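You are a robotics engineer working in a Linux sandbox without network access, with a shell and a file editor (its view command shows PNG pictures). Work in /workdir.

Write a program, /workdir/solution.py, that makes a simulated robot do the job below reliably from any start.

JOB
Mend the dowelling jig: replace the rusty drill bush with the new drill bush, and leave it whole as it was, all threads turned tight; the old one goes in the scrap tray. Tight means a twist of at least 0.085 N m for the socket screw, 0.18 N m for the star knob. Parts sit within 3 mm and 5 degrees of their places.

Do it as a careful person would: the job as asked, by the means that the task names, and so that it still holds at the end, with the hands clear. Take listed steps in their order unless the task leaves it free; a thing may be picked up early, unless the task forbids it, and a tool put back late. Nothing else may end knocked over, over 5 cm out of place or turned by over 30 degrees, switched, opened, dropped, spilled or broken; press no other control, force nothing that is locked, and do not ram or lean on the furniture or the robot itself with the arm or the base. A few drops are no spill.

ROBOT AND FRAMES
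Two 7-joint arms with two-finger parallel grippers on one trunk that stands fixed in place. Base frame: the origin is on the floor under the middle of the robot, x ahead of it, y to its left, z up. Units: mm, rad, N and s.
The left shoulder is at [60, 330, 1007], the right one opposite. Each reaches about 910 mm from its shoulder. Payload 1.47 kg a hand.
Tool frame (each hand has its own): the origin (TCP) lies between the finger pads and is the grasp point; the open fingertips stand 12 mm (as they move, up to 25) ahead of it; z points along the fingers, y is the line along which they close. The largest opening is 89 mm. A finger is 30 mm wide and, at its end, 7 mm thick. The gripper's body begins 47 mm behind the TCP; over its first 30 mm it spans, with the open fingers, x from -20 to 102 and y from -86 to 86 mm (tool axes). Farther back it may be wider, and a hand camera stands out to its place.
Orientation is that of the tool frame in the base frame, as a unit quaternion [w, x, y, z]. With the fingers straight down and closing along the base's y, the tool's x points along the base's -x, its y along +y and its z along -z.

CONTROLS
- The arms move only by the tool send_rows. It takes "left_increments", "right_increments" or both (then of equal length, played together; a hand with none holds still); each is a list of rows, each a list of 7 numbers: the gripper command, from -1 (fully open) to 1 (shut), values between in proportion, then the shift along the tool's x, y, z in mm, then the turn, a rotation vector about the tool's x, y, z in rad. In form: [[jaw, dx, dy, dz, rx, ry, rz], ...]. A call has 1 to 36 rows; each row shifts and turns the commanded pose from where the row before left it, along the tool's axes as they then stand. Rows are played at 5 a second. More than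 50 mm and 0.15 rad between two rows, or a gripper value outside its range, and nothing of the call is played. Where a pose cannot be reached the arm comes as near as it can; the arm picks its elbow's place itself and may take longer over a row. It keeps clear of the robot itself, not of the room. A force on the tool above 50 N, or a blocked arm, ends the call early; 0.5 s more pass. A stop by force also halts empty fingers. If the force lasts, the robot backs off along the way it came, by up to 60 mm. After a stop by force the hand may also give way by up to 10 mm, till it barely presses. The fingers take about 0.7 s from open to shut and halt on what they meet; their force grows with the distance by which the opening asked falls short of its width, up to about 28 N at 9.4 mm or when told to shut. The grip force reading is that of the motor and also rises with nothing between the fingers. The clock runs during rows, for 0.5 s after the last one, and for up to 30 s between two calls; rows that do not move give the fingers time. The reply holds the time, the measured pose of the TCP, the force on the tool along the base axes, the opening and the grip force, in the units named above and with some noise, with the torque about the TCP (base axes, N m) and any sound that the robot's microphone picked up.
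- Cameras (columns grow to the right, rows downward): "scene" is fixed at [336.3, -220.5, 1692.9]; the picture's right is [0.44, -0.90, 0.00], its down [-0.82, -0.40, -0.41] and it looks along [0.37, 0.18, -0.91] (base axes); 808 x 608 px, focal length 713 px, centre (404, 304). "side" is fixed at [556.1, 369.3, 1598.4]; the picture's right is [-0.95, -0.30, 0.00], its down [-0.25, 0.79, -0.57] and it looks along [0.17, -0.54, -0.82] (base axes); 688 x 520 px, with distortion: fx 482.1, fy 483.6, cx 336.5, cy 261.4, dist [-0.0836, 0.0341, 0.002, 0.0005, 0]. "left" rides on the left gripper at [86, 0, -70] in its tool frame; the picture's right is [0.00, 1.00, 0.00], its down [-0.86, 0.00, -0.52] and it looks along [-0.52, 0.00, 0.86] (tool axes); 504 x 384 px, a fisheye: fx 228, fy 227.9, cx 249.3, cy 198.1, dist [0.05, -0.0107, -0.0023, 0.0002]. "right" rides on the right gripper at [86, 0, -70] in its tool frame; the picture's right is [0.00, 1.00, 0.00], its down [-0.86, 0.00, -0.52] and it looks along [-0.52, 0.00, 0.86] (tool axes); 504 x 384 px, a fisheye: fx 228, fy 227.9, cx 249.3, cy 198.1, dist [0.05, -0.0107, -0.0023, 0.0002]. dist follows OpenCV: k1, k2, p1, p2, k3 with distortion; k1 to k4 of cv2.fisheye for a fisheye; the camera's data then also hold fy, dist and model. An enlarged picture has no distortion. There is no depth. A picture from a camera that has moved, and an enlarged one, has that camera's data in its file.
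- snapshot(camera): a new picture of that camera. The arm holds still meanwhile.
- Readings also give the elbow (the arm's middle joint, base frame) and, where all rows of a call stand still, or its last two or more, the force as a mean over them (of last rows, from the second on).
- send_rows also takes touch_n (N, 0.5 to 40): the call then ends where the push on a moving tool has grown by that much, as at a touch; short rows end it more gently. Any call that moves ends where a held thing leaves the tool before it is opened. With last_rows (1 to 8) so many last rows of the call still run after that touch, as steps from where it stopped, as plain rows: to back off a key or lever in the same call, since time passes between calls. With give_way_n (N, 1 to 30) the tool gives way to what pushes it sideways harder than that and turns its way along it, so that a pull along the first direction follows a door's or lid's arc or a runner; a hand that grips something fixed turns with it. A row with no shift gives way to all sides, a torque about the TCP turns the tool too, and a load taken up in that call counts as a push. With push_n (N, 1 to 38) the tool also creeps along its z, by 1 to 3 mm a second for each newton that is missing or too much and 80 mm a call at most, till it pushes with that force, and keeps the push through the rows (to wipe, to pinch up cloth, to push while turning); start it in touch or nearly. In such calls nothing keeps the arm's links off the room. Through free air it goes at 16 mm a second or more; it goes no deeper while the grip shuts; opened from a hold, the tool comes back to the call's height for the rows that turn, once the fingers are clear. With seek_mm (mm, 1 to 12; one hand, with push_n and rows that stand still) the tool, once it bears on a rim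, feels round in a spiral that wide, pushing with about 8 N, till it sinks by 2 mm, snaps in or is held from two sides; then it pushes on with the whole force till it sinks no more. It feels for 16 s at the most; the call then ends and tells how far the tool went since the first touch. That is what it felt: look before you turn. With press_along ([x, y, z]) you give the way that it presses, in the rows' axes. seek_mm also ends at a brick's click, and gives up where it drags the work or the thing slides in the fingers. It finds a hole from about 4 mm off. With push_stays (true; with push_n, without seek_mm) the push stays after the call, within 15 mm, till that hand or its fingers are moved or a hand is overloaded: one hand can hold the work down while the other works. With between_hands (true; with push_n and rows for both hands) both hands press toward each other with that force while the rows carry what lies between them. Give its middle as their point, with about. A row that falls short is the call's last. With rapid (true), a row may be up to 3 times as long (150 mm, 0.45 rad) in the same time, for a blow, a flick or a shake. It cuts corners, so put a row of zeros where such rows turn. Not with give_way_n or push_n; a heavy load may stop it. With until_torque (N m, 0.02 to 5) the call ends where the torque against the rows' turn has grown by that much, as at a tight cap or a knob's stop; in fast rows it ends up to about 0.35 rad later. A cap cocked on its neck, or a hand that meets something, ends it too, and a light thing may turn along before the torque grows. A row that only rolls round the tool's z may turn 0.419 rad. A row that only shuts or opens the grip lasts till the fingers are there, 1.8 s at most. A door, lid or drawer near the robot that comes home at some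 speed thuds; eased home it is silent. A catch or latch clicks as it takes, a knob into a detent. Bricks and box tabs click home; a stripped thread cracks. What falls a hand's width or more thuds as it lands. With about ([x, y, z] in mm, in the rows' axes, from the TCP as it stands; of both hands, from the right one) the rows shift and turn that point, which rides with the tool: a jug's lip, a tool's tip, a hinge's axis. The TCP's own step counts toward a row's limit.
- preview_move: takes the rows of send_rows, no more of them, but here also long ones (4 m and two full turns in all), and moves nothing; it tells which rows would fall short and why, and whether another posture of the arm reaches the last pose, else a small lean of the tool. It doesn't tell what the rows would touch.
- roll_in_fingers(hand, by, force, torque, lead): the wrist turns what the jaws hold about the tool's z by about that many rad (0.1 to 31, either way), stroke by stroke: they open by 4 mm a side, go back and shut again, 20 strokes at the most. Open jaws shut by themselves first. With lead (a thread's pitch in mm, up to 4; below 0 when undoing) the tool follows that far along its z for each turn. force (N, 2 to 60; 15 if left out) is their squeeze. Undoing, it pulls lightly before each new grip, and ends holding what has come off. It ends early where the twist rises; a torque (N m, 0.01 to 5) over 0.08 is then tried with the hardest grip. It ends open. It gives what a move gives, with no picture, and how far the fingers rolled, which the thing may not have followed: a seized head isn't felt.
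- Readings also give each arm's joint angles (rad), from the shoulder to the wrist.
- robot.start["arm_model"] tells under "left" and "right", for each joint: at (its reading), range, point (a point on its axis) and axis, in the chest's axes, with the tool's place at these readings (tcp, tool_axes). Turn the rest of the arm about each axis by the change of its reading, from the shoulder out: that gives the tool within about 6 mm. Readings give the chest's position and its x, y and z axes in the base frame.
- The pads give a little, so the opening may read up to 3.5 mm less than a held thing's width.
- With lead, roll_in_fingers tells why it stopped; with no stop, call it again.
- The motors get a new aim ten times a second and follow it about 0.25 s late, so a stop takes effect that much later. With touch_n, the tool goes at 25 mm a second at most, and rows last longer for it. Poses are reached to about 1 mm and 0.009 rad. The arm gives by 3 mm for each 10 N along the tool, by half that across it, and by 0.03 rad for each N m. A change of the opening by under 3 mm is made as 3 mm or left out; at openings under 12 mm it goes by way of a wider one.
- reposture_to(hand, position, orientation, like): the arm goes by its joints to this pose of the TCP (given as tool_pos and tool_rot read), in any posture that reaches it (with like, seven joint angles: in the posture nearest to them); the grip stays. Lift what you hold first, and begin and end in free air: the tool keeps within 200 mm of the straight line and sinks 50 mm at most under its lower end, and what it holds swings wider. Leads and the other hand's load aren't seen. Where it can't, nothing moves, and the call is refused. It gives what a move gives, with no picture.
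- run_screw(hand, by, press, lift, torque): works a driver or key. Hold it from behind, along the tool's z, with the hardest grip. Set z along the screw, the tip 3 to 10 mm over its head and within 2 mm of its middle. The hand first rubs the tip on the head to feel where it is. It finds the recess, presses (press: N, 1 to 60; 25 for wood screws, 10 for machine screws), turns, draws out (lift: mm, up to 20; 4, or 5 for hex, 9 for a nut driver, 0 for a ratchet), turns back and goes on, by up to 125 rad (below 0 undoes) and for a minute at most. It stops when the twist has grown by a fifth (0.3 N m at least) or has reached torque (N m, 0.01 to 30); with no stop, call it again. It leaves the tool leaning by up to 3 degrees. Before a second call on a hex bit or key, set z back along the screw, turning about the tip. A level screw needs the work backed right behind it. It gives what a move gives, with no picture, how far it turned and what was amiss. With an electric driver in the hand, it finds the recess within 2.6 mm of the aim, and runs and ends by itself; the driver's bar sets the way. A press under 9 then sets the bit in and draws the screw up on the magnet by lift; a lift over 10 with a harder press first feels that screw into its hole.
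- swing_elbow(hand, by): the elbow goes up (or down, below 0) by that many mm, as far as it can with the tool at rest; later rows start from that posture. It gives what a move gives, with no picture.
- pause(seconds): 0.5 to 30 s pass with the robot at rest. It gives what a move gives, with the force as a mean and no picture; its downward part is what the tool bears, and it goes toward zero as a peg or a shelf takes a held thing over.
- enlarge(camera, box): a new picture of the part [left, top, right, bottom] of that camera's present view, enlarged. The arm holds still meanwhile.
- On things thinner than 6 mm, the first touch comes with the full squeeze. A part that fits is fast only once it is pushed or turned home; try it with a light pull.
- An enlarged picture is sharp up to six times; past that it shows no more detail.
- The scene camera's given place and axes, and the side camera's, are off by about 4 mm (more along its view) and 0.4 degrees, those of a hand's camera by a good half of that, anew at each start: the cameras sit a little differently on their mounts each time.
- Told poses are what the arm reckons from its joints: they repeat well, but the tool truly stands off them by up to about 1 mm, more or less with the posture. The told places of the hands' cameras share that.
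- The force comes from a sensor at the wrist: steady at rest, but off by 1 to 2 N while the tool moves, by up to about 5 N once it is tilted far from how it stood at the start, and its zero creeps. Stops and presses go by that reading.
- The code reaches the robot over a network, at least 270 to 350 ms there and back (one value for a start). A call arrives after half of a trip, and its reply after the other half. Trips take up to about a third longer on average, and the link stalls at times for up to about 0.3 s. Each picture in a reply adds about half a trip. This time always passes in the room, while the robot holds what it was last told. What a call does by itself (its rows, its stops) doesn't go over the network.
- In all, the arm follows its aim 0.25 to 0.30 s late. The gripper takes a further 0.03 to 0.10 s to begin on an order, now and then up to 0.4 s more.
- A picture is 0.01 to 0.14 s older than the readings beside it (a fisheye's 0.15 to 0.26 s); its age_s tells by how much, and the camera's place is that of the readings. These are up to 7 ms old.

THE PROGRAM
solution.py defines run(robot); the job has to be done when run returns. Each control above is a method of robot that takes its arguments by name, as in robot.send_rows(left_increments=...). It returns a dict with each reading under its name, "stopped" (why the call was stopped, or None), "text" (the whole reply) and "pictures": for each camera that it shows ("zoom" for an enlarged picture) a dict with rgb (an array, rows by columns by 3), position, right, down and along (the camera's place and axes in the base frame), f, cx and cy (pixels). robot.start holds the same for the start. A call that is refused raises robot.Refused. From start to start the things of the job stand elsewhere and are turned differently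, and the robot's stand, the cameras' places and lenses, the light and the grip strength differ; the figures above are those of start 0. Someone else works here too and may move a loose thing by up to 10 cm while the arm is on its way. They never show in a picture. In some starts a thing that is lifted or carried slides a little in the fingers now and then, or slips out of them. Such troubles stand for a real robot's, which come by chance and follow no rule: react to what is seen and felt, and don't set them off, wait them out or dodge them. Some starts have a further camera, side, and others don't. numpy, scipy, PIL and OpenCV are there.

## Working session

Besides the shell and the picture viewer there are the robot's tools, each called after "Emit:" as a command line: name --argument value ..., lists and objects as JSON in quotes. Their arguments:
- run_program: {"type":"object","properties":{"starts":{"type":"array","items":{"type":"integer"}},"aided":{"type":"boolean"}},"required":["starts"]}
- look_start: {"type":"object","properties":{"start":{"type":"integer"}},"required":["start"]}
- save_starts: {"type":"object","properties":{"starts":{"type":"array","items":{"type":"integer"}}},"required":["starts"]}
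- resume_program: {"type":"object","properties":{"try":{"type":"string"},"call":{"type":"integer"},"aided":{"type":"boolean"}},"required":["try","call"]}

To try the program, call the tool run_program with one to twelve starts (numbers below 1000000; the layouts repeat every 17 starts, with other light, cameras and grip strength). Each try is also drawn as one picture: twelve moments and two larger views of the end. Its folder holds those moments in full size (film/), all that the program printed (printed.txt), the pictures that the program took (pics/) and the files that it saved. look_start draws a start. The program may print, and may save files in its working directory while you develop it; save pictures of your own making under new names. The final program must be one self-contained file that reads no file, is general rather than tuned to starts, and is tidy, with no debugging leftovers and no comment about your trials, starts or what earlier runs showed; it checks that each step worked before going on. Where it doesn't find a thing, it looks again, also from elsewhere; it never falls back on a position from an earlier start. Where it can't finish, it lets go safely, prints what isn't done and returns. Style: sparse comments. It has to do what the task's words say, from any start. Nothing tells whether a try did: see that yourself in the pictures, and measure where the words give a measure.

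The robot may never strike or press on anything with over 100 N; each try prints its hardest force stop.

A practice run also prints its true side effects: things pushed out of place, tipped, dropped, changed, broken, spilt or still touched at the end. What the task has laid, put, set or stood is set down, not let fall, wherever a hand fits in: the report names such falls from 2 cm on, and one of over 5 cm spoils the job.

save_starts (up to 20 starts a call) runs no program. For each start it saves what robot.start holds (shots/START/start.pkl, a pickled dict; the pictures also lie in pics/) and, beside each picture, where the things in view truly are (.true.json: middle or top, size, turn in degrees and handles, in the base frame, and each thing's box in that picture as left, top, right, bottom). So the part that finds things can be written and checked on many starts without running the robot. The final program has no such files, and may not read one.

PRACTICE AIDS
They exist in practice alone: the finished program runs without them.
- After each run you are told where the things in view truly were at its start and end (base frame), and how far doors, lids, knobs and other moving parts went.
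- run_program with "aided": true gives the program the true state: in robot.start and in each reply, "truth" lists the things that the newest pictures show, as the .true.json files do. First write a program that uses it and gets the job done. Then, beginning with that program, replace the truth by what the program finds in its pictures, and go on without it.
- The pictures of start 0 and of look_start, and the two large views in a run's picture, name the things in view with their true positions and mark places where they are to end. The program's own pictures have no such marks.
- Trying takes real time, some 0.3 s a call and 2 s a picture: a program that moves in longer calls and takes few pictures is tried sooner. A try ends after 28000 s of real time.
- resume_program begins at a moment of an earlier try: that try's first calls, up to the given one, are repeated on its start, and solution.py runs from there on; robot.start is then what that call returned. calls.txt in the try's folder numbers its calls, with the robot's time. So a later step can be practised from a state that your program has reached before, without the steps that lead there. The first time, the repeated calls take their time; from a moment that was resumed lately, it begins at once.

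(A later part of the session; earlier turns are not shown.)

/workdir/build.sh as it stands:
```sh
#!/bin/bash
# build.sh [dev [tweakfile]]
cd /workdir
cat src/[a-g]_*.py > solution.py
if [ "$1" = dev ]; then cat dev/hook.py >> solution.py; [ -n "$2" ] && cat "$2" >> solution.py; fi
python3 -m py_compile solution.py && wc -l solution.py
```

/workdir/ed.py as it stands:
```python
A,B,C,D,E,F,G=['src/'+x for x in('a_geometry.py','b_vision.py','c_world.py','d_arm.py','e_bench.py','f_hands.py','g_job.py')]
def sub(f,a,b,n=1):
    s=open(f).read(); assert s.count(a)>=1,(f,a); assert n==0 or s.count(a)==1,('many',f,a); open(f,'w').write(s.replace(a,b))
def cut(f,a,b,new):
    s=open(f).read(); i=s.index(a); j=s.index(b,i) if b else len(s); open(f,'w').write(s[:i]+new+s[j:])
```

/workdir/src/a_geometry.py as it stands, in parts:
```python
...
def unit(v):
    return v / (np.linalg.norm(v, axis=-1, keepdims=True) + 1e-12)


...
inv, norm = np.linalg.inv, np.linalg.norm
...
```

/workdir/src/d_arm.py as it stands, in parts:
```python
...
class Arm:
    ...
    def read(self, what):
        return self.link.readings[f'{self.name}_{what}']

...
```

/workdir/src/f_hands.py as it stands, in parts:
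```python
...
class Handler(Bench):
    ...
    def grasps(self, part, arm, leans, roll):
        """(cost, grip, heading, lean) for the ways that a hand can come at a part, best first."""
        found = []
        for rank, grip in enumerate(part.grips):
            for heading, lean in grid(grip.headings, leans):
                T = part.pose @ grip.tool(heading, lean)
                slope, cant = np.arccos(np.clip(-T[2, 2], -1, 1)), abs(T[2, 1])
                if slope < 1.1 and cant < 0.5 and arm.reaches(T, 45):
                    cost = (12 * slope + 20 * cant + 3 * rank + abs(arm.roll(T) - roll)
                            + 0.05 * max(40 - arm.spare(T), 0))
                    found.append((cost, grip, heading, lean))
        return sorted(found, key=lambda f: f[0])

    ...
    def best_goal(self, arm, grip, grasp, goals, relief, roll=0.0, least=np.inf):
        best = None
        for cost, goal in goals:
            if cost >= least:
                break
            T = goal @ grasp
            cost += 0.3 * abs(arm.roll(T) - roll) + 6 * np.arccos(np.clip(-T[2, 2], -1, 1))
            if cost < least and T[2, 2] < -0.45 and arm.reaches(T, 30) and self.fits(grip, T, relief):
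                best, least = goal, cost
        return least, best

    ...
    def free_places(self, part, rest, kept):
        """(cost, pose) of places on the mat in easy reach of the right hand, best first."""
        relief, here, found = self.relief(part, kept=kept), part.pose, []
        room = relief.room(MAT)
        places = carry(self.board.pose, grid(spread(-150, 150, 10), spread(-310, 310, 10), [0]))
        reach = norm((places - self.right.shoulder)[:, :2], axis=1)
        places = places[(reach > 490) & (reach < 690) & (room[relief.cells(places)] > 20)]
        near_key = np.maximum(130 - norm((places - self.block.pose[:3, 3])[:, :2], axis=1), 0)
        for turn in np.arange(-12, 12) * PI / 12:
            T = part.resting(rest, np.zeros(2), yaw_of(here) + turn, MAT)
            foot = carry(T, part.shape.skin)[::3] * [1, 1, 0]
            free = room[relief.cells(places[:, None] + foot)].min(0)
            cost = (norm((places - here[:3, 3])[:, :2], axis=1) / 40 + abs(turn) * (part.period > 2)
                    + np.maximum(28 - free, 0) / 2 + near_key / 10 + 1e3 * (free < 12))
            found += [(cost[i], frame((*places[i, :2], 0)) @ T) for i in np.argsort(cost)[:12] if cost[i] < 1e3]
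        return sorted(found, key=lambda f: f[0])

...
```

```bash
cd /workdir; python3 - <<'E'
exec(open('ed.py').read())
sub(F,"slope < 1.1 and","slope < 0.92 and")
sub(F,"T[2, 2] < -0.45","T[2, 2] < -0.6")
sub(F,'''                    + np.maximum(28 - free, 0) / 2 + near_key / 10 + 1e3 * (free < 12))
''','''                    + np.maximum(28 - free, 0) / 2 + near_key / 10 + 1e3 * (free < 12))
            cost += 8 * (norm(T[:2, 2]) + outward @ T[:2, 2])       # a lying part points its top at the hand
''')
sub(F,'''        near_key =''','''        outward = unit((places - self.right.shoulder)[:, :2])
        near_key =''')
E
./build.sh dev; for y in 0 170 175 180 185 ; do python3 mock.py 2 $y | tail -2 | cut -c1-100; grep -E "plan (new)" /tmp/mock2/log.txt | head -4; done
```

```text
1887 solution.py
#386 The jig is mended.
2 sim time 786.1500000000004 calls 386 dragged [0. 0. 0.]
     plan new bush NONE 0.5s
     plan new bush left w14 at [831. 141. 771.] slope 25 roll 1.18 -> [664. -25. 780.] slope 25 roll 2.13 0.5s
     plan new bush right w14 at [658. -40. 779.] slope 41 roll -0.13 -> [663. -18. 792.] slope 40 roll -1.63 1.8s
     plan new bush right w14 at [675. -30. 800.] slope 0 roll 0.02 -> [675. -30. 800.] slope 0 roll 0.02 0.0s
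#386 The jig is mended.
2 sim time 788.9500000000004 calls 386 dragged [0. 0. 0.]
     plan new bush NONE 1.0s
     plan new bush left w14 at [832. 160. 774.] slope 27 roll 1.76 -> [625. -51. 783.] slope 27 roll -0.69 0.8s
     plan new bush right w14 at [615. -42. 779.] slope 41 roll 0.65 -> [645. -26. 792.] slope 40 roll -1.49 1.6s
     plan new bush right w14 at [655. -40. 800.] slope 0 roll 0.02 -> [655. -40. 800.] slope 0 roll 0.02 0.0s
#385 The jig is mended.
2 sim time 787.5000000000005 calls 385 dragged [0. 0. 0.]
     plan new bush NONE 0.6s
     plan new bush left w14 at [831. 160. 774.] slope 27 roll 1.65 -> [653. -49. 783.] slope 27 roll -0.51 0.5s
     plan new bush right w14 at [649. -39. 780.] slope 31 roll -2.39 -> [668. -48. 789.] slope 50 roll -0.00 2.1s
     plan new bush right w14 at [685. -40. 800.] slope 0 roll -0.00 -> [685. -40. 800.] slope 0 roll -0.00 0.0s
#386 The jig is mended.
2 sim time 788.9500000000004 calls 386 dragged [0. 0. 0.]
     plan new bush NONE 0.8s
     plan new bush left w14 at [832. 158. 773.] slope 22 roll 1.51 -> [655. -48. 782.] slope 22 roll -0.60 0.7s
     plan new bush right w14 at [645. -40. 779.] slope 41 roll 0.74 -> [670. -31. 792.] slope 40 roll -1.86 1.9s
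     plan new bush right w14 at [685. -40. 800.] slope 0 roll -0.00 -> [685. -40. 800.] slope 0 roll -0.00 0.0s
#386 The jig is mended.
2 sim time 787.9500000000004 calls 386 dragged [0. 0. 0.]
     plan new bush NONE 0.6s
     plan new bush left w14 at [832. 158. 773.] slope 22 roll 1.41 -> [645. -48. 782.] slope 22 roll -0.69 0.5s
     plan new bush right w14 at [635. -42. 779.] slope 41 roll 0.63 -> [662. -29. 792.] slope 40 roll -1.70 1.3s
     plan new bush right w14 at [675. -40. 800.] slope 0 roll 0.00 -> [675. -40. 800.] slope 0 roll 0.00 0.0s
```

```bash
cd /workdir; cat > dev/tw2.py <<'E'
def TWEAK(J):
    a = J.attempt
    J.attempt = lambda step, tries: a(step, min(tries, 2))
E
./build.sh dev dev/tw2.py
```

```text
1890 solution.py
```

Emit:
run_program --starts '[0,2,8,13]' --aided true

```text
start 0: the program ran to its end; ended at 139 s after 45 calls; force stops 0; side effects: none; picture: runs/013_start0/film.png
truly, at the start (base frame, mm): dowelling jig body middle [637.0, -106.0, 782.0], turned -43.0 degrees; drill bush middle [607.0, -91.0, 779.0], turned -43.0 degrees; drill bush middle [662.0, 167.0, 769.0], turned -64.0 degrees; drill bush middle [654.0, -135.0, 779.0], turned -43.0 degrees; keeper plate middle [637.0, -106.0, 792.0], turned -43.0 degrees; stop bar middle [649.0, -93.0, 801.0], turned -43.0 degrees; socket screw middle [589.0, -74.0, 786.0], turned -43.0 degrees; socket screw middle [672.0, -152.0, 786.0], turned -43.0 degrees; star knob middle [649.0, -93.0, 820.0], turned -43.0 degrees; rusty drill bush middle [630.0, -113.0, 779.0], turned -43.0 degrees; scrap tray top [790.0, -350.0, 753.0], turned -90.0 degrees; tee handle hex key middle [633.0, -349.0, 810.0], turned -90.0 degrees; jig repair job board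 middle [705.0, -100.0, 767.0], turned -90.0 degrees
truly, at the end (base frame, mm): dowelling jig body middle [637.0, -106.0, 782.0], turned -43.0 degrees; drill bush middle [607.0, -91.0, 779.0], turned -43.0 degrees; drill bush middle [662.0, 167.0, 769.0], turned -64.0 degrees; drill bush middle [654.0, -135.0, 779.0], turned -43.0 degrees; keeper plate middle [637.0, -106.0, 792.0], turned -43.0 degrees; stop bar middle [649.0, -93.0, 801.0], turned -43.0 degrees; socket screw middle [589.0, -74.0, 786.0], turned -43.0 degrees; socket screw middle [672.0, -152.0, 786.0], turned -43.0 degrees; star knob middle [649.0, -93.0, 820.0], turned -43.0 degrees; rusty drill bush middle [630.0, -113.0, 779.0], turned -43.0 degrees; scrap tray top [790.0, -350.0, 753.0], turned -90.0 degrees; tee handle hex key middle [633.0, -349.0, 810.0], turned -90.0 degrees; buffing cloth middle [728.0, -659.0, 759.0], its own corners [[616.0, -683.0, 741.0], [723.0, -680.0, 741.0], [851.0, -581.0, 741.0], [709.0, -714.0, 762.0]], 20% lying open; scrap tray middle [790.0, -350.0, 760.0], turned -90.0 degrees
#6   the jig is not where it was
#44   the jig was not found
#44 Not done: measure the jig, measure the left of the board, find the new bush, feel the height of the jig, fetch the new bush, take the knob off, take the stop bar off, undo the screws, take the keeper plate off, tell the rusty bush, scrap the rusty bush, fit the new bush, fit the keeper plate, run the screws down, tighten the screws, put the key back, fit the stop bar, fit and tighten the knob, slide the jig back, take the hands away.

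start 2: the program ran to its end; ended at 150 s after 44 calls; force stops 0; side effects: none; picture: runs/013_start2/film.png
truly, at the start (base frame, mm): dowelling jig body middle [704.0, -205.0, 782.0], turned -40.0 degrees; drill bush middle [673.0, -192.0, 779.0], turned -40.0 degrees; drill bush middle [840.0, 148.0, 749.0], turned 22.0 degrees; drill bush middle [722.0, -233.0, 779.0], turned -40.0 degrees; keeper plate middle [704.0, -205.0, 792.0], turned -40.0 degrees; stop bar middle [715.0, -192.0, 801.0], turned -40.0 degrees; socket screw middle [654.0, -176.0, 786.0], turned -40.0 degrees; socket screw middle [741.0, -249.0, 786.0], turned -40.0 degrees; star knob middle [715.0, -192.0, 820.0], turned -40.0 degrees; rusty drill bush middle [698.0, -213.0, 779.0], turned -40.0 degrees; scrap tray top [790.0, -450.0, 753.0], turned -90.0 degrees; tee handle hex key middle [633.0, -449.0, 810.0], turned -90.0 degrees
truly, at the end (base frame, mm): dowelling jig body middle [704.0, -205.0, 782.0], turned -40.0 degrees; drill bush middle [673.0, -192.0, 779.0], turned -40.0 degrees; drill bush middle [840.0, 148.0, 749.0], turned 22.0 degrees; drill bush middle [722.0, -233.0, 779.0], turned -40.0 degrees; keeper plate middle [704.0, -205.0, 792.0], turned -40.0 degrees; stop bar middle [715.0, -192.0, 801.0], turned -40.0 degrees; socket screw middle [654.0, -176.0, 786.0], turned -40.0 degrees; socket screw middle [741.0, -249.0, 786.0], turned -40.0 degrees; star knob middle [715.0, -192.0, 820.0], turned -40.0 degrees; rusty drill bush middle [698.0, -213.0, 779.0], turned -40.0 degrees; scrap tray top [790.0, -450.0, 753.0], turned -90.0 degrees; tee handle hex key middle [633.0, -449.0, 810.0], turned -90.0 degrees; scrap tray middle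 [790.0, -450.0, 760.0], turned -90.0 degrees; buffing cloth middle [728.0, -759.0, 759.0], its own corners [[616.0, -783.0, 741.0], [723.0, -780.0, 741.0], [851.0, -681.0, 741.0], [709.0, -814.0, 762.0]], 20% lying open; jig repair job board middle [705.0, -200.0, 767.0], turned -90.0 degrees
#7   the jig is not where it was
#43   the jig was not found
#43 Not done: measure the jig, measure the left of the board, find the new bush, feel the height of the jig, fetch the new bush, take the knob off, take the stop bar off, undo the screws, take the keeper plate off, tell the rusty bush, scrap the rusty bush, fit the new bush, fit the keeper plate, run the screws down, tighten the screws, put the key back, fit the stop bar, fit and tighten the knob, slide the jig back, take the hands away.

start 8: the program ran to its end; ended at 145 s after 43 calls; force stops 0; side effects: none; picture: runs/013_start8/film.png
truly, at the start (base frame, mm): dowelling jig body middle [648.0, 53.0, 782.0], turned -130.0 degrees; drill bush middle [660.0, 84.0, 779.0], turned -130.0 degrees; drill bush middle [766.0, 215.0, 769.0], turned -169.0 degrees; drill bush middle [619.0, 35.0, 779.0], turned -130.0 degrees; keeper plate middle [648.0, 53.0, 792.0], turned -130.0 degrees; stop bar middle [661.0, 43.0, 801.0], turned -130.0 degrees; socket screw middle [677.0, 103.0, 786.0], turned -130.0 degrees; socket screw middle [603.0, 16.0, 786.0], turned -130.0 degrees; star knob middle [661.0, 42.0, 820.0], turned -130.0 degrees; rusty drill bush middle [640.0, 60.0, 779.0], turned -130.0 degrees; scrap tray top [790.0, -350.0, 753.0], turned -90.0 degrees; tee handle hex key middle [636.0, -349.0, 810.0], turned -90.0 degrees; jig repair job board middle [705.0, -100.0, 767.0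], turned -90.0 degrees
truly, at the end (base frame, mm): dowelling jig body middle [648.0, 53.0, 782.0], turned -130.0 degrees; drill bush middle [660.0, 84.0, 779.0], turned -130.0 degrees; drill bush middle [766.0, 215.0, 769.0], turned -169.0 degrees; drill bush middle [619.0, 35.0, 779.0], turned -130.0 degrees; keeper plate middle [648.0, 53.0, 792.0], turned -130.0 degrees; stop bar middle [661.0, 43.0, 801.0], turned -130.0 degrees; socket screw middle [677.0, 103.0, 786.0], turned -130.0 degrees; socket screw middle [603.0, 16.0, 786.0], turned -130.0 degrees; star knob middle [661.0, 42.0, 820.0], turned -130.0 degrees; rusty drill bush middle [640.0, 60.0, 779.0], turned -130.0 degrees; scrap tray top [790.0, -350.0, 753.0], turned -90.0 degrees; tee handle hex key middle [636.0, -349.0, 810.0], turned -90.0 degrees; buffing cloth middle [728.0, -659.0, 759.0], its own corners [[616.0, -683.0, 741.0], [723.0, -680.0, 741.0], [851.0, -581.0, 741.0], [709.0, -714.0, 762.0]], 20% lying open; scrap tray middle [790.0, -350.0, 760.0], turned -90.0 degrees
#9   the jig is not where it was
#42   the jig was not found
#42 Not done: measure the jig, measure the left of the board, find the new bush, feel the height of the jig, fetch the new bush, take the knob off, take the stop bar off, undo the screws, take the keeper plate off, tell the rusty bush, scrap the rusty bush, fit the new bush, fit the keeper plate, run the screws down, tighten the screws, put the key back, fit the stop bar, fit and tighten the knob, slide the jig back, take the hands away.

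start 13: the program ran to its end; ended at 152 s after 49 calls; force stops 0; side effects: none; picture: runs/013_start13/film.png
truly, at the start (base frame, mm): dowelling jig body middle [689.0, -113.0, 782.0], turned -95.0 degrees; drill bush middle [682.0, -80.0, 779.0], turned -95.0 degrees; drill bush middle [791.0, 289.0, 760.0], turned -161.0 degrees; drill bush middle [677.0, -144.0, 779.0], turned -95.0 degrees; keeper plate middle [689.0, -113.0, 792.0], turned -95.0 degrees; stop bar middle [706.0, -115.0, 801.0], turned -95.0 degrees; socket screw middle [684.0, -56.0, 786.0], turned -95.0 degrees; socket screw middle [675.0, -169.0, 786.0], turned -95.0 degrees; star knob middle [706.0, -115.0, 820.0], turned -95.0 degrees; rusty drill bush middle [679.0, -112.0, 779.0], turned -95.0 degrees; scrap tray top [790.0, -300.0, 753.0], turned -90.0 degrees; tee handle hex key middle [633.0, -299.0, 810.0], turned -90.0 degrees; jig repair job board middle [705.0, -50.0, 767.0], turned -90.0 degrees
truly, at the end (base frame, mm): dowelling jig body middle [689.0, -113.0, 782.0], turned -95.0 degrees; drill bush middle [682.0, -80.0, 779.0], turned -95.0 degrees; drill bush middle [791.0, 289.0, 760.0], turned -161.0 degrees; drill bush middle [677.0, -144.0, 779.0], turned -95.0 degrees; keeper plate middle [689.0, -113.0, 792.0], turned -95.0 degrees; stop bar middle [706.0, -115.0, 801.0], turned -95.0 degrees; socket screw middle [684.0, -56.0, 786.0], turned -95.0 degrees; socket screw middle [675.0, -169.0, 786.0], turned -95.0 degrees; star knob middle [706.0, -115.0, 820.0], turned -95.0 degrees; rusty drill bush middle [679.0, -112.0, 779.0], turned -95.0 degrees; scrap tray top [790.0, -300.0, 753.0], turned -90.0 degrees; buffing cloth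 middle [728.0, -609.0, 759.0], its own corners [[616.0, -633.0, 741.0], [723.0, -630.0, 741.0], [851.0, -531.0, 741.0], [709.0, -664.0, 762.0]], 20% lying open; tee handle hex key middle [633.0, -299.0, 810.0], turned -90.0 degrees; scrap tray middle [790.0, -300.0, 760.0], turned -90.0 degrees
#10   the jig is not where it was
#48   the jig was not found
#48 Not done: measure the jig, measure the left of the board, find the new bush, feel the height of the jig, fetch the new bush, take the knob off, take the stop bar off, undo the screws, take the keeper plate off, tell the rusty bush, scrap the rusty bush, fit the new bush, fit the keeper plate, run the screws down, tighten the screws, put the key back, fit the stop bar, fit and tighten the knob, slide the jig back, take the hands away.
```

```bash
cd /workdir; ls runs | tail; for s in 0 2; do echo == $s; cat runs/013_start$s/log.txt | cut -c1-260 | head -60; done
```

```text
008_start0
009_start0
010_start0
011_start0
011_start15
011_start9
013_start0
013_start13
013_start2
013_start8
== 0
>>> look over the bench
#1 4s l unfold<unfold<work<run x0  p[580.2 540.9 980.3] tilt0.4 q7 0.01 r 0.00 w88.7 F[-0.1 -0.1 -0.2] Tz0.0 
#2 8s r unfold<unfold<work<run x0  p[ 579.9 -539.7  979.7] tilt0.3 q7 -0.01 r -0.00 w88.7 F[-0.1 -0.1 -0.1] Tz0.0 
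#3 enlarge scene [25, 0, 805, 608] _zoom<survey<unfold<work
#4 enlarge scene [190, 92, 686, 588] _zoom<survey<unfold<work
     scan[1] jig 0.73 c[644.6 -97.8 782.5] yaw -43.2 tilt 0.0 | err [7.6 8.2 0.5] true yaw -43.0 tilt 0 6.2s
     scan[1] jig 0.69 c[644.9 -97.6 782.5] yaw -42.7 tilt 0.0 | err [7.9 8.4 0.5] true yaw -43.0 tilt 0 6.2s
     scan[1] jig 0.53 c[644.2 -98.7 782.5] yaw -46.3 tilt 0.0 | err [7.2 7.3 0.5] true yaw -43.0 tilt 0 6.2s
>>> measure the jig
#5 23s r travel<go<sight<_sight x23  p[645.6 -98.5 893.5] tilt0.4 q7 -1.91 r -2.09 w88.7 F[ 0.1 -0.1 -0.4] Tz0.0 
#6 enlarge right [85, 0, 400, 315] _zoom<sight<_sight<align
     match[2] jig 0.31 moved 9.9 c[ 635.7 -102.1  783.3] yaw -43.3 tilt 0.0 | err [-1.3  3.9  1.3] true yaw -43.0 tilt 0
>>>   the jig is not where it was
#7 28s r travel<go<search<find x17  p[ 589.5 -118.6  938.4] tilt0.2 q7 0.05 r -0.00 w88.7 F[ 0.2 -0.1 -0.3] Tz0.0 
#8 enlarge right [118, 0, 398, 280] _zoom<search<find<sight
     scan[3] jig 0.29 c[ 640.1 -105.8  782.5] yaw -46.1 tilt 0.0 | err [3.1 0.2 0.5] true yaw -43.0 tilt 0 3.0s
     scan[3] jig 0.28 c[ 639.  -106.1  782.5] yaw -43.0 tilt 0.0 | err [ 2.  -0.1  0.5] true yaw -43.0 tilt 0 3.0s
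     scan[3] jig 0.28 c[ 640.5 -104.9  782.5] yaw -46.7 tilt 0.0 | err [3.5 1.1 0.5] true yaw -43.0 tilt 0 3.0s
#9 36s r travel<park<search<find x16  p[ 581.4 -539.8  980.2] tilt0.1 q7 -0.03 r 0.00 w88.7 F[ 0.3  0.  -0.2] Tz-0.01 
#10 enlarge scene [289, 241, 546, 499] _zoom<search<find<sight
     scan[4] jig 0.88 c[644.5 -98.4 782.5] yaw -42.8 tilt 0.0 | err [7.5 7.6 0.5] true yaw -43.0 tilt 0 5.1s
     scan[4] jig 0.87 c[644.6 -98.2 782.5] yaw -43.1 tilt 0.0 | err [7.6 7.8 0.5] true yaw -43.0 tilt 0 5.1s
     scan[4] jig 0.86 c[644.6 -98.2 782.5] yaw -43.1 tilt 0.0 | err [7.6 7.8 0.5] true yaw -43.0 tilt 0 5.1s
#11 45s r travel<go<confirm<search x16  p[ 590.  -119.4  899.6] tilt0.2 q7 0.06 r -0.00 w88.7 F[ 0.8 -0.8 -0.3] Tz0.0 
#12 enlarge right [118, 0, 404, 286] _zoom<confirm<search<find
     match[5] jig 0.28 moved 9.3 c[ 639.2 -105.9  782.5] yaw -43.1 tilt 0.0 | err [2.2 0.1 0.5] true yaw -43.0 tilt 0
#13 48s r travel<go<confirm<search x1  p[ 589.6 -118.7  899.6] tilt0.0 q7 0.06 r -0.00 w88.7 F[ 0.3 -0.7 -0.3] Tz-0.01 
#14 enlarge right [118, 0, 404, 286] _zoom<confirm<search<find
     match[6] jig 0.28 moved 9.8 c[ 639.1 -106.4  782.5] yaw -43.1 tilt 0.0 | err [ 2.1 -0.4  0.5] true yaw -43.0 tilt 0
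#15 53s r travel<go<search<find x17  p[649.  -37.  938.4] tilt0.3 q7 1.97 r 2.00 w88.7 F[ 0.4 -0.5 -0.2] Tz0.01 
#16 enlarge right [133, 0, 377, 244] _zoom<search<find<sight
     scan[7] jig 0.35 c[ 633.8 -107.8  782.5] yaw -43.1 tilt 0.0 | err [-3.2 -1.8  0.5] true yaw -43.0 tilt 0 4.8s
     scan[7] jig 0.35 c[ 633.8 -107.8  782.5] yaw -43.1 tilt 0.0 | err [-3.2 -1.8  0.5] true yaw -43.0 tilt 0 4.8s
     scan[7] jig 0.35 c[ 633.8 -107.7  782.5] yaw -43.1 tilt 0.0 | err [-3.2 -1.7  0.5] true yaw -43.0 tilt 0 4.8s
#17 63s r travel<park<search<find x23  p[ 582.4 -540.2  980.1] tilt0.3 q7 -0.06 r -0.01 w88.7 F[ 0.7 -0.3 -0.1] Tz0.0 
#18 enlarge side [276, 231, 442, 397] _zoom<search<find<sight
     scan[8] jig 0.90 c[ 633.4 -109.2  782.5] yaw -43.3 tilt 0.0 | err [-3.6 -3.2  0.5] true yaw -43.0 tilt 0 5.1s
     scan[8] jig 0.90 c[ 633.4 -109.2  782.5] yaw -43.3 tilt 0.0 | err [-3.6 -3.2  0.5] true yaw -43.0 tilt 0 5.1s
     scan[8] jig 0.89 c[ 633.4 -109.1  782.5] yaw -43.3 tilt 0.0 | err [-3.6 -3.1  0.5] true yaw -43.0 tilt 0 5.1s
#19 73s r travel<go<confirm<search x16  p[ 579.4 -129.4  897. ] tilt0.5 q7 0.04 r 0.01 w88.7 F[ 0.2 -0.3 -0.4] Tz0.01 
#20 enlarge right [116, 0, 403, 287] _zoom<confirm<search<find
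     match[9] jig 0.28 moved 6.2 c[ 639.  -106.5  782.5] yaw -43.2 tilt 0.0 | err [ 2.  -0.5  0.5] true yaw -43.0 tilt 0
#21 75s r travel<go<confirm<search x1  p[ 578.2 -130.   898.5] tilt0.2 q7 0.03 r -0.01 w88.7 F[ 0.2  0.  -0.5] Tz0.0 
#22 enlarge right [118, 0, 405, 287] _zoom<confirm<search<find
     match[10] jig 0.28 moved 6.5 c[ 639.2 -106.3  782.5] yaw -43.2 tilt 0.0 | err [ 2.2 -0.3  0.5] true yaw -43.0 tilt 0
#23 80s r travel<go<search<find x17  p[ 690.1 -138.2  938.8] tilt0.1 q7 -1.87 r -2.00 w88.7 F[ 0.5 -0.6 -0.4] Tz0.01 
#24 enlarge right [95, 0, 398, 302] _zoom<search<find<sight
     scan[11] jig 0.42 c[ 635.8 -101.9  782.5] yaw -43.2 tilt 0.0 | err [-1.2  4.1  0.5] true yaw -43.0 tilt 0 1.6s
     scan[11] jig 0.42 c[ 635.8 -101.9  782.5] yaw -43.2 tilt 0.0 | err [-1.2  4.1  0.5] true yaw -43.0 tilt 0 1.6s
     scan[11] jig 0.29 c[ 635.  -102.9  782.5] yaw -45.0 tilt 0.0 | err [-2.   3.1  0.5] true yaw -43.0 tilt 0 1.6s
#25 88s r travel<park<search<find x22  p[ 579.1 -539.9  980.4] tilt0.3 q7 -0.03 r -0.00 w88.7 F[ 0.3 -0.5 -0.5] Tz0.0 
#26 enlarge scene [439, 309, 706, 576] _zoom<search<find<sight
     scan[12] jig 0.11 c[ 677.4 -162.5  782.5] yaw -74.8 tilt 0.0 | err [ 40.4 -56.5   0.5] true yaw -43.0 tilt 0 1.2s
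     scan[12] jig 0.09 c[ 680.5 -174.4  782.5] yaw 106.1 tilt 0.0 | err [ 43.5 -68.4   0.5] true yaw -43.0 tilt 0 1.2s
     scan[12] jig 0.09 c[ 667.4 -161.5  782.5] yaw -106.5 tilt 0.0 | err [ 30.4 -55.5   0.5] true yaw -43.0 tilt 0 1.2s
#27 enlarge scene [148, 177, 402, 431] _zoom<search<find<sight
     scan[13] jig 0.11 c[639.7 -32.7 782.5] yaw 48.9 tilt 0.0 | err [ 2.7 73.3  0.5] true yaw -43.0 tilt 0 1.2s
     scan[13] jig 0.10 c[642.4 -32.  782.5] yaw -133.0 tilt 0.0 | err [ 5.4 74.   0.5] true yaw -43.0 tilt 0 1.2s
     scan[13] jig 0.10 c[637.9 -32.2 782.5] yaw 53.0 tilt 0.0 | err [ 0.9 73.8  0.5] true yaw -43.0 tilt 0 1.2s
#28 enlarge scene [366, 122, 600, 356] _zoom<search<find<sight
== 2
>>> look over the bench
#1 4s l unfold<unfold<work<run x0  p[580.3 539.9 980.1] tilt0.2 q7 0.01 r -0.00 w88.8 F[ 0.1 -0.2 -0.2] Tz0.0 
#2 8s r unfold<unfold<work<run x0  p[ 579.8 -539.9  979.6] tilt0.4 q7 0.01 r 0.00 w88.8 F[ 0.2  0.3 -0.1] Tz0.0 
#3 enlarge scene [25, 0, 734, 608] _zoom<survey<unfold<work
#4 enlarge scene [183, 52, 682, 550] _zoom<survey<unfold<work
     scan[1] jig 0.38 c[ 689.3 -217.   782.5] yaw 139.9 tilt 0.0 | err [-14.7 -12.    0.5] true yaw -40.0 tilt 0 6.5s
     scan[1] jig 0.36 c[ 689.3 -217.   782.5] yaw 140.1 tilt 0.0 | err [-14.7 -12.    0.5] true yaw -40.0 tilt 0 6.5s
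     scan[1] jig 0.36 c[ 680.6 -184.3  782.5] yaw -40.2 tilt 0.0 | err [-23.4  20.7   0.5] true yaw -40.0 tilt 0 6.5s
#5 enlarge side [151, 117, 554, 520] _zoom<survey<unfold<work
     scan[2] jig 0.76 c[ 708.8 -203.5  782.5] yaw -39.7 tilt 0.0 | err [4.8 1.5 0.5] true yaw -40.0 tilt 0 5.3s
     scan[2] jig 0.75 c[ 708.8 -203.5  782.5] yaw -39.7 tilt 0.0 | err [4.8 1.5 0.5] true yaw -40.0 tilt 0 5.3s
     scan[2] jig 0.75 c[ 708.7 -203.4  782.5] yaw -39.7 tilt 0.0 | err [4.7 1.6 0.5] true yaw -40.0 tilt 0 5.3s
>>> measure the jig
#6 29s r travel<go<sight<_sight x22  p[ 708.7 -203.1  895.2] tilt0.5 q7 -1.93 r -2.10 w88.8 F[ 0.2  0.4 -0.2] Tz0.0 
#7 enlarge right [92, 0, 407, 314] _zoom<sight<_sight<align
     match[3] jig 0.27 moved 3.1 c[ 705.7 -203.8  782.8] yaw -40.0 tilt 0.0 | err [1.7 1.2 0.8] true yaw -40.0 tilt 0
>>>   the jig is not where it was
#8 35s r travel<go<search<find x17  p[ 650.7 -213.5  938.7] tilt0.3 q7 0.04 r -0.00 w88.8 F[0.3 0.1 0.1] Tz0.0 
#9 enlarge right [134, 0, 388, 254] _zoom<search<find<sight
     scan[4] jig 0.27 c[ 706.1 -204.6  782.5] yaw -40.2 tilt 0.0 | err [2.1 0.4 0.5] true yaw -40.0 tilt 0 3.8s
     scan[4] jig 0.27 c[ 705.9 -204.7  782.5] yaw -39.8 tilt 0.0 | err [1.9 0.3 0.5] true yaw -40.0 tilt 0 3.8s
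     scan[4] jig 0.27 c[ 705.9 -204.7  782.5] yaw -39.8 tilt 0.0 | err [1.9 0.3 0.5] true yaw -40.0 tilt 0 3.8s
#10 42s r travel<park<search<find x13  p[ 579.9 -539.9  981.7] tilt0.1 q7 -0.02 r 0.00 w88.8 F[ 0.3  0.1 -0.3] Tz-0.01 
#11 enlarge scene [319, 178, 549, 408] _zoom<search<find<sight
     scan[5] jig 0.28 c[ 701.6 -202.4  782.5] yaw -40.1 tilt 0.0 | err [-2.4  2.6  0.5] true yaw -40.0 tilt 0 5.6s
     scan[5] jig 0.28 c[ 701.6 -202.3  782.5] yaw -40.1 tilt 0.0 | err [-2.4  2.7  0.5] true yaw -40.0 tilt 0 5.6s
     scan[5] jig 0.28 c[ 701.6 -202.3  782.5] yaw -40.1 tilt 0.0 | err [-2.4  2.7  0.5] true yaw -40.0 tilt 0 5.6s
#12 54s r travel<go<search<find x21  p[ 713.9 -182.3  937.8] tilt0.5 q7 1.97 r 2.01 w88.8 F[0.2 0.  0.3] Tz0.0 
#13 enlarge right [110, 0, 358, 248] _zoom<search<find<sight
     scan[6] jig 0.56 c[ 704.9 -203.6  782.5] yaw -40.0 tilt 0.0 | err [0.9 1.4 0.5] true yaw -40.0 tilt 0 5.3s
     scan[6] jig 0.56 c[ 704.9 -203.6  782.5] yaw -40.1 tilt 0.0 | err [0.9 1.4 0.5] true yaw -40.0 tilt 0 5.3s
     scan[6] jig 0.55 c[ 704.9 -203.6  782.5] yaw -40.0 tilt 0.0 | err [0.9 1.4 0.5] true yaw -40.0 tilt 0 5.3s
#14 64s r travel<go<confirm<search x16  p[ 646.8 -213.6  900.1] tilt0.3 q7 0.06 r -0.01 w88.8 F[ 0.1 -0.4  0. ] Tz0.0 
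#15 enlarge right [136, 0, 395, 259] _zoom<confirm<search<find
     match[7] jig 0.28 moved 1.4 c[ 705.2 -205.1  782.5] yaw -39.8 tilt 0.0 | err [ 1.2 -0.1  0.5] true yaw -40.0 tilt 0
#16 66s r travel<go<confirm<search x1  p[ 646.9 -213.8  898.9] tilt0.3 q7 0.06 r -0.00 w88.8 F[ 0.2 -0.1  0.1] Tz0.0 
#17 enlarge right [135, 0, 395, 259] _zoom<confirm<search<find
     match[8] jig 0.28 moved 2.0 c[ 706.2 -205.1  782.5] yaw -39.8 tilt 0.0 | err [ 2.2 -0.1  0.5] true yaw -40.0 tilt 0
#18 71s r travel<park<search<find x13  p[ 579.  -540.4  980.6] tilt0.4 q7 -0.01 r 0.00 w88.8 F[ 0.1 -0.4  0. ] Tz-0.02 
#19 enlarge side [210, 227, 453, 471] _zoom<search<find<sight
     scan[9] jig 0.81 c[ 708.9 -203.8  782.5] yaw -39.7 tilt 0.0 | err [4.9 1.2 0.5] true yaw -40.0 tilt 0 7.0s
     scan[9] jig 0.81 c[ 708.9 -203.9  782.5] yaw -39.7 tilt 0.0 | err [4.9 1.1 0.5] true yaw -40.0 tilt 0 7.0s
     scan[9] jig 0.81 c[ 708.8 -203.8  782.5] yaw -39.7 tilt 0.0 | err [4.8 1.2 0.5] true yaw -40.0 tilt 0 7.0s
#20 82s r travel<go<confirm<search x13  p[ 651.9 -212.7  900.1] tilt0.2 q7 0.08 r 0.01 w88.8 F[ 0.4 -0.4 -0.3] Tz-0.01 
#21 enlarge right [136, 0, 393, 256] _zoom<confirm<search<find
     match[10] jig 0.28 moved 3.6 c[ 705.5 -205.1  782.5] yaw -39.8 tilt 0.0 | err [ 1.5 -0.1  0.5] true yaw -40.0 tilt 0
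#22 84s r travel<go<confirm<search x1  p[ 651.2 -214.4  898.7] tilt0.1 q7 0.07 r -0.01 w88.8 F[0.2 0.  0. ] Tz-0.01 
#23 enlarge right [134, 0, 394, 259] _zoom<confirm<search<find
     match[11] jig 0.28 moved 3.7 c[ 705.2 -204.6  782.5] yaw -39.8 tilt 0.0 | err [1.2 0.4 0.5] true yaw -40.0 tilt 0
#24 89s r travel<go<search<find x16  p[ 721.2 -218.7  938. ] tilt0.6 q7 -1.85 r -2.01 w88.8 F[0.2 0.  0. ] Tz-0.02 
#25 enlarge right [111, 0, 398, 287] _zoom<search<find<sight
     scan[12] jig 0.27 c[ 705.9 -203.6  782.5] yaw -40.0 tilt 0.0 | err [1.9 1.4 0.5] true yaw -40.0 tilt 0 3.3s
     scan[12] jig 0.27 c[ 705.9 -203.6  782.5] yaw -40.0 tilt 0.0 | err [1.9 1.4 0.5] true yaw -40.0 tilt 0 3.3s
     scan[12] jig 0.18 c[ 705.  -203.8  782.5] yaw -37.8 tilt 0.0 | err [1.  1.2 0.5] true yaw -40.0 tilt 0 3.3s
#26 98s r travel<park<search<find x21  p[ 578.4 -540.   981.1] tilt0.2 q7 0.01 r 0.01 w88.8 F[ 0.6  0.1 -0.3] Tz0.0 
#27 enlarge scene [480, 146, 714, 381] _zoom<search<find<sight
     scan[13] jig 0.06 c[ 768.2 -264.2  782.5] yaw -45.9 tilt 0.0 | err [ 64.2 -59.2   0.5] true yaw -40.0 tilt 0 1.1s
     scan[13] jig 0.05 c[ 767.  -263.8  782.5] yaw -47.1 tilt 0.0 | err [ 63.  -58.8   0.5] true yaw -40.0 tilt 0 1.1s
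     scan[13] jig 0.05 c[ 772.5 -262.2  782.5] yaw -40.4 tilt 0.0 | err [ 68.5 -57.2   0.5] true yaw -40.0 tilt 0 1.1s
#28 enlarge scene [155, 210, 383, 437] _zoom<search<find<sight
```

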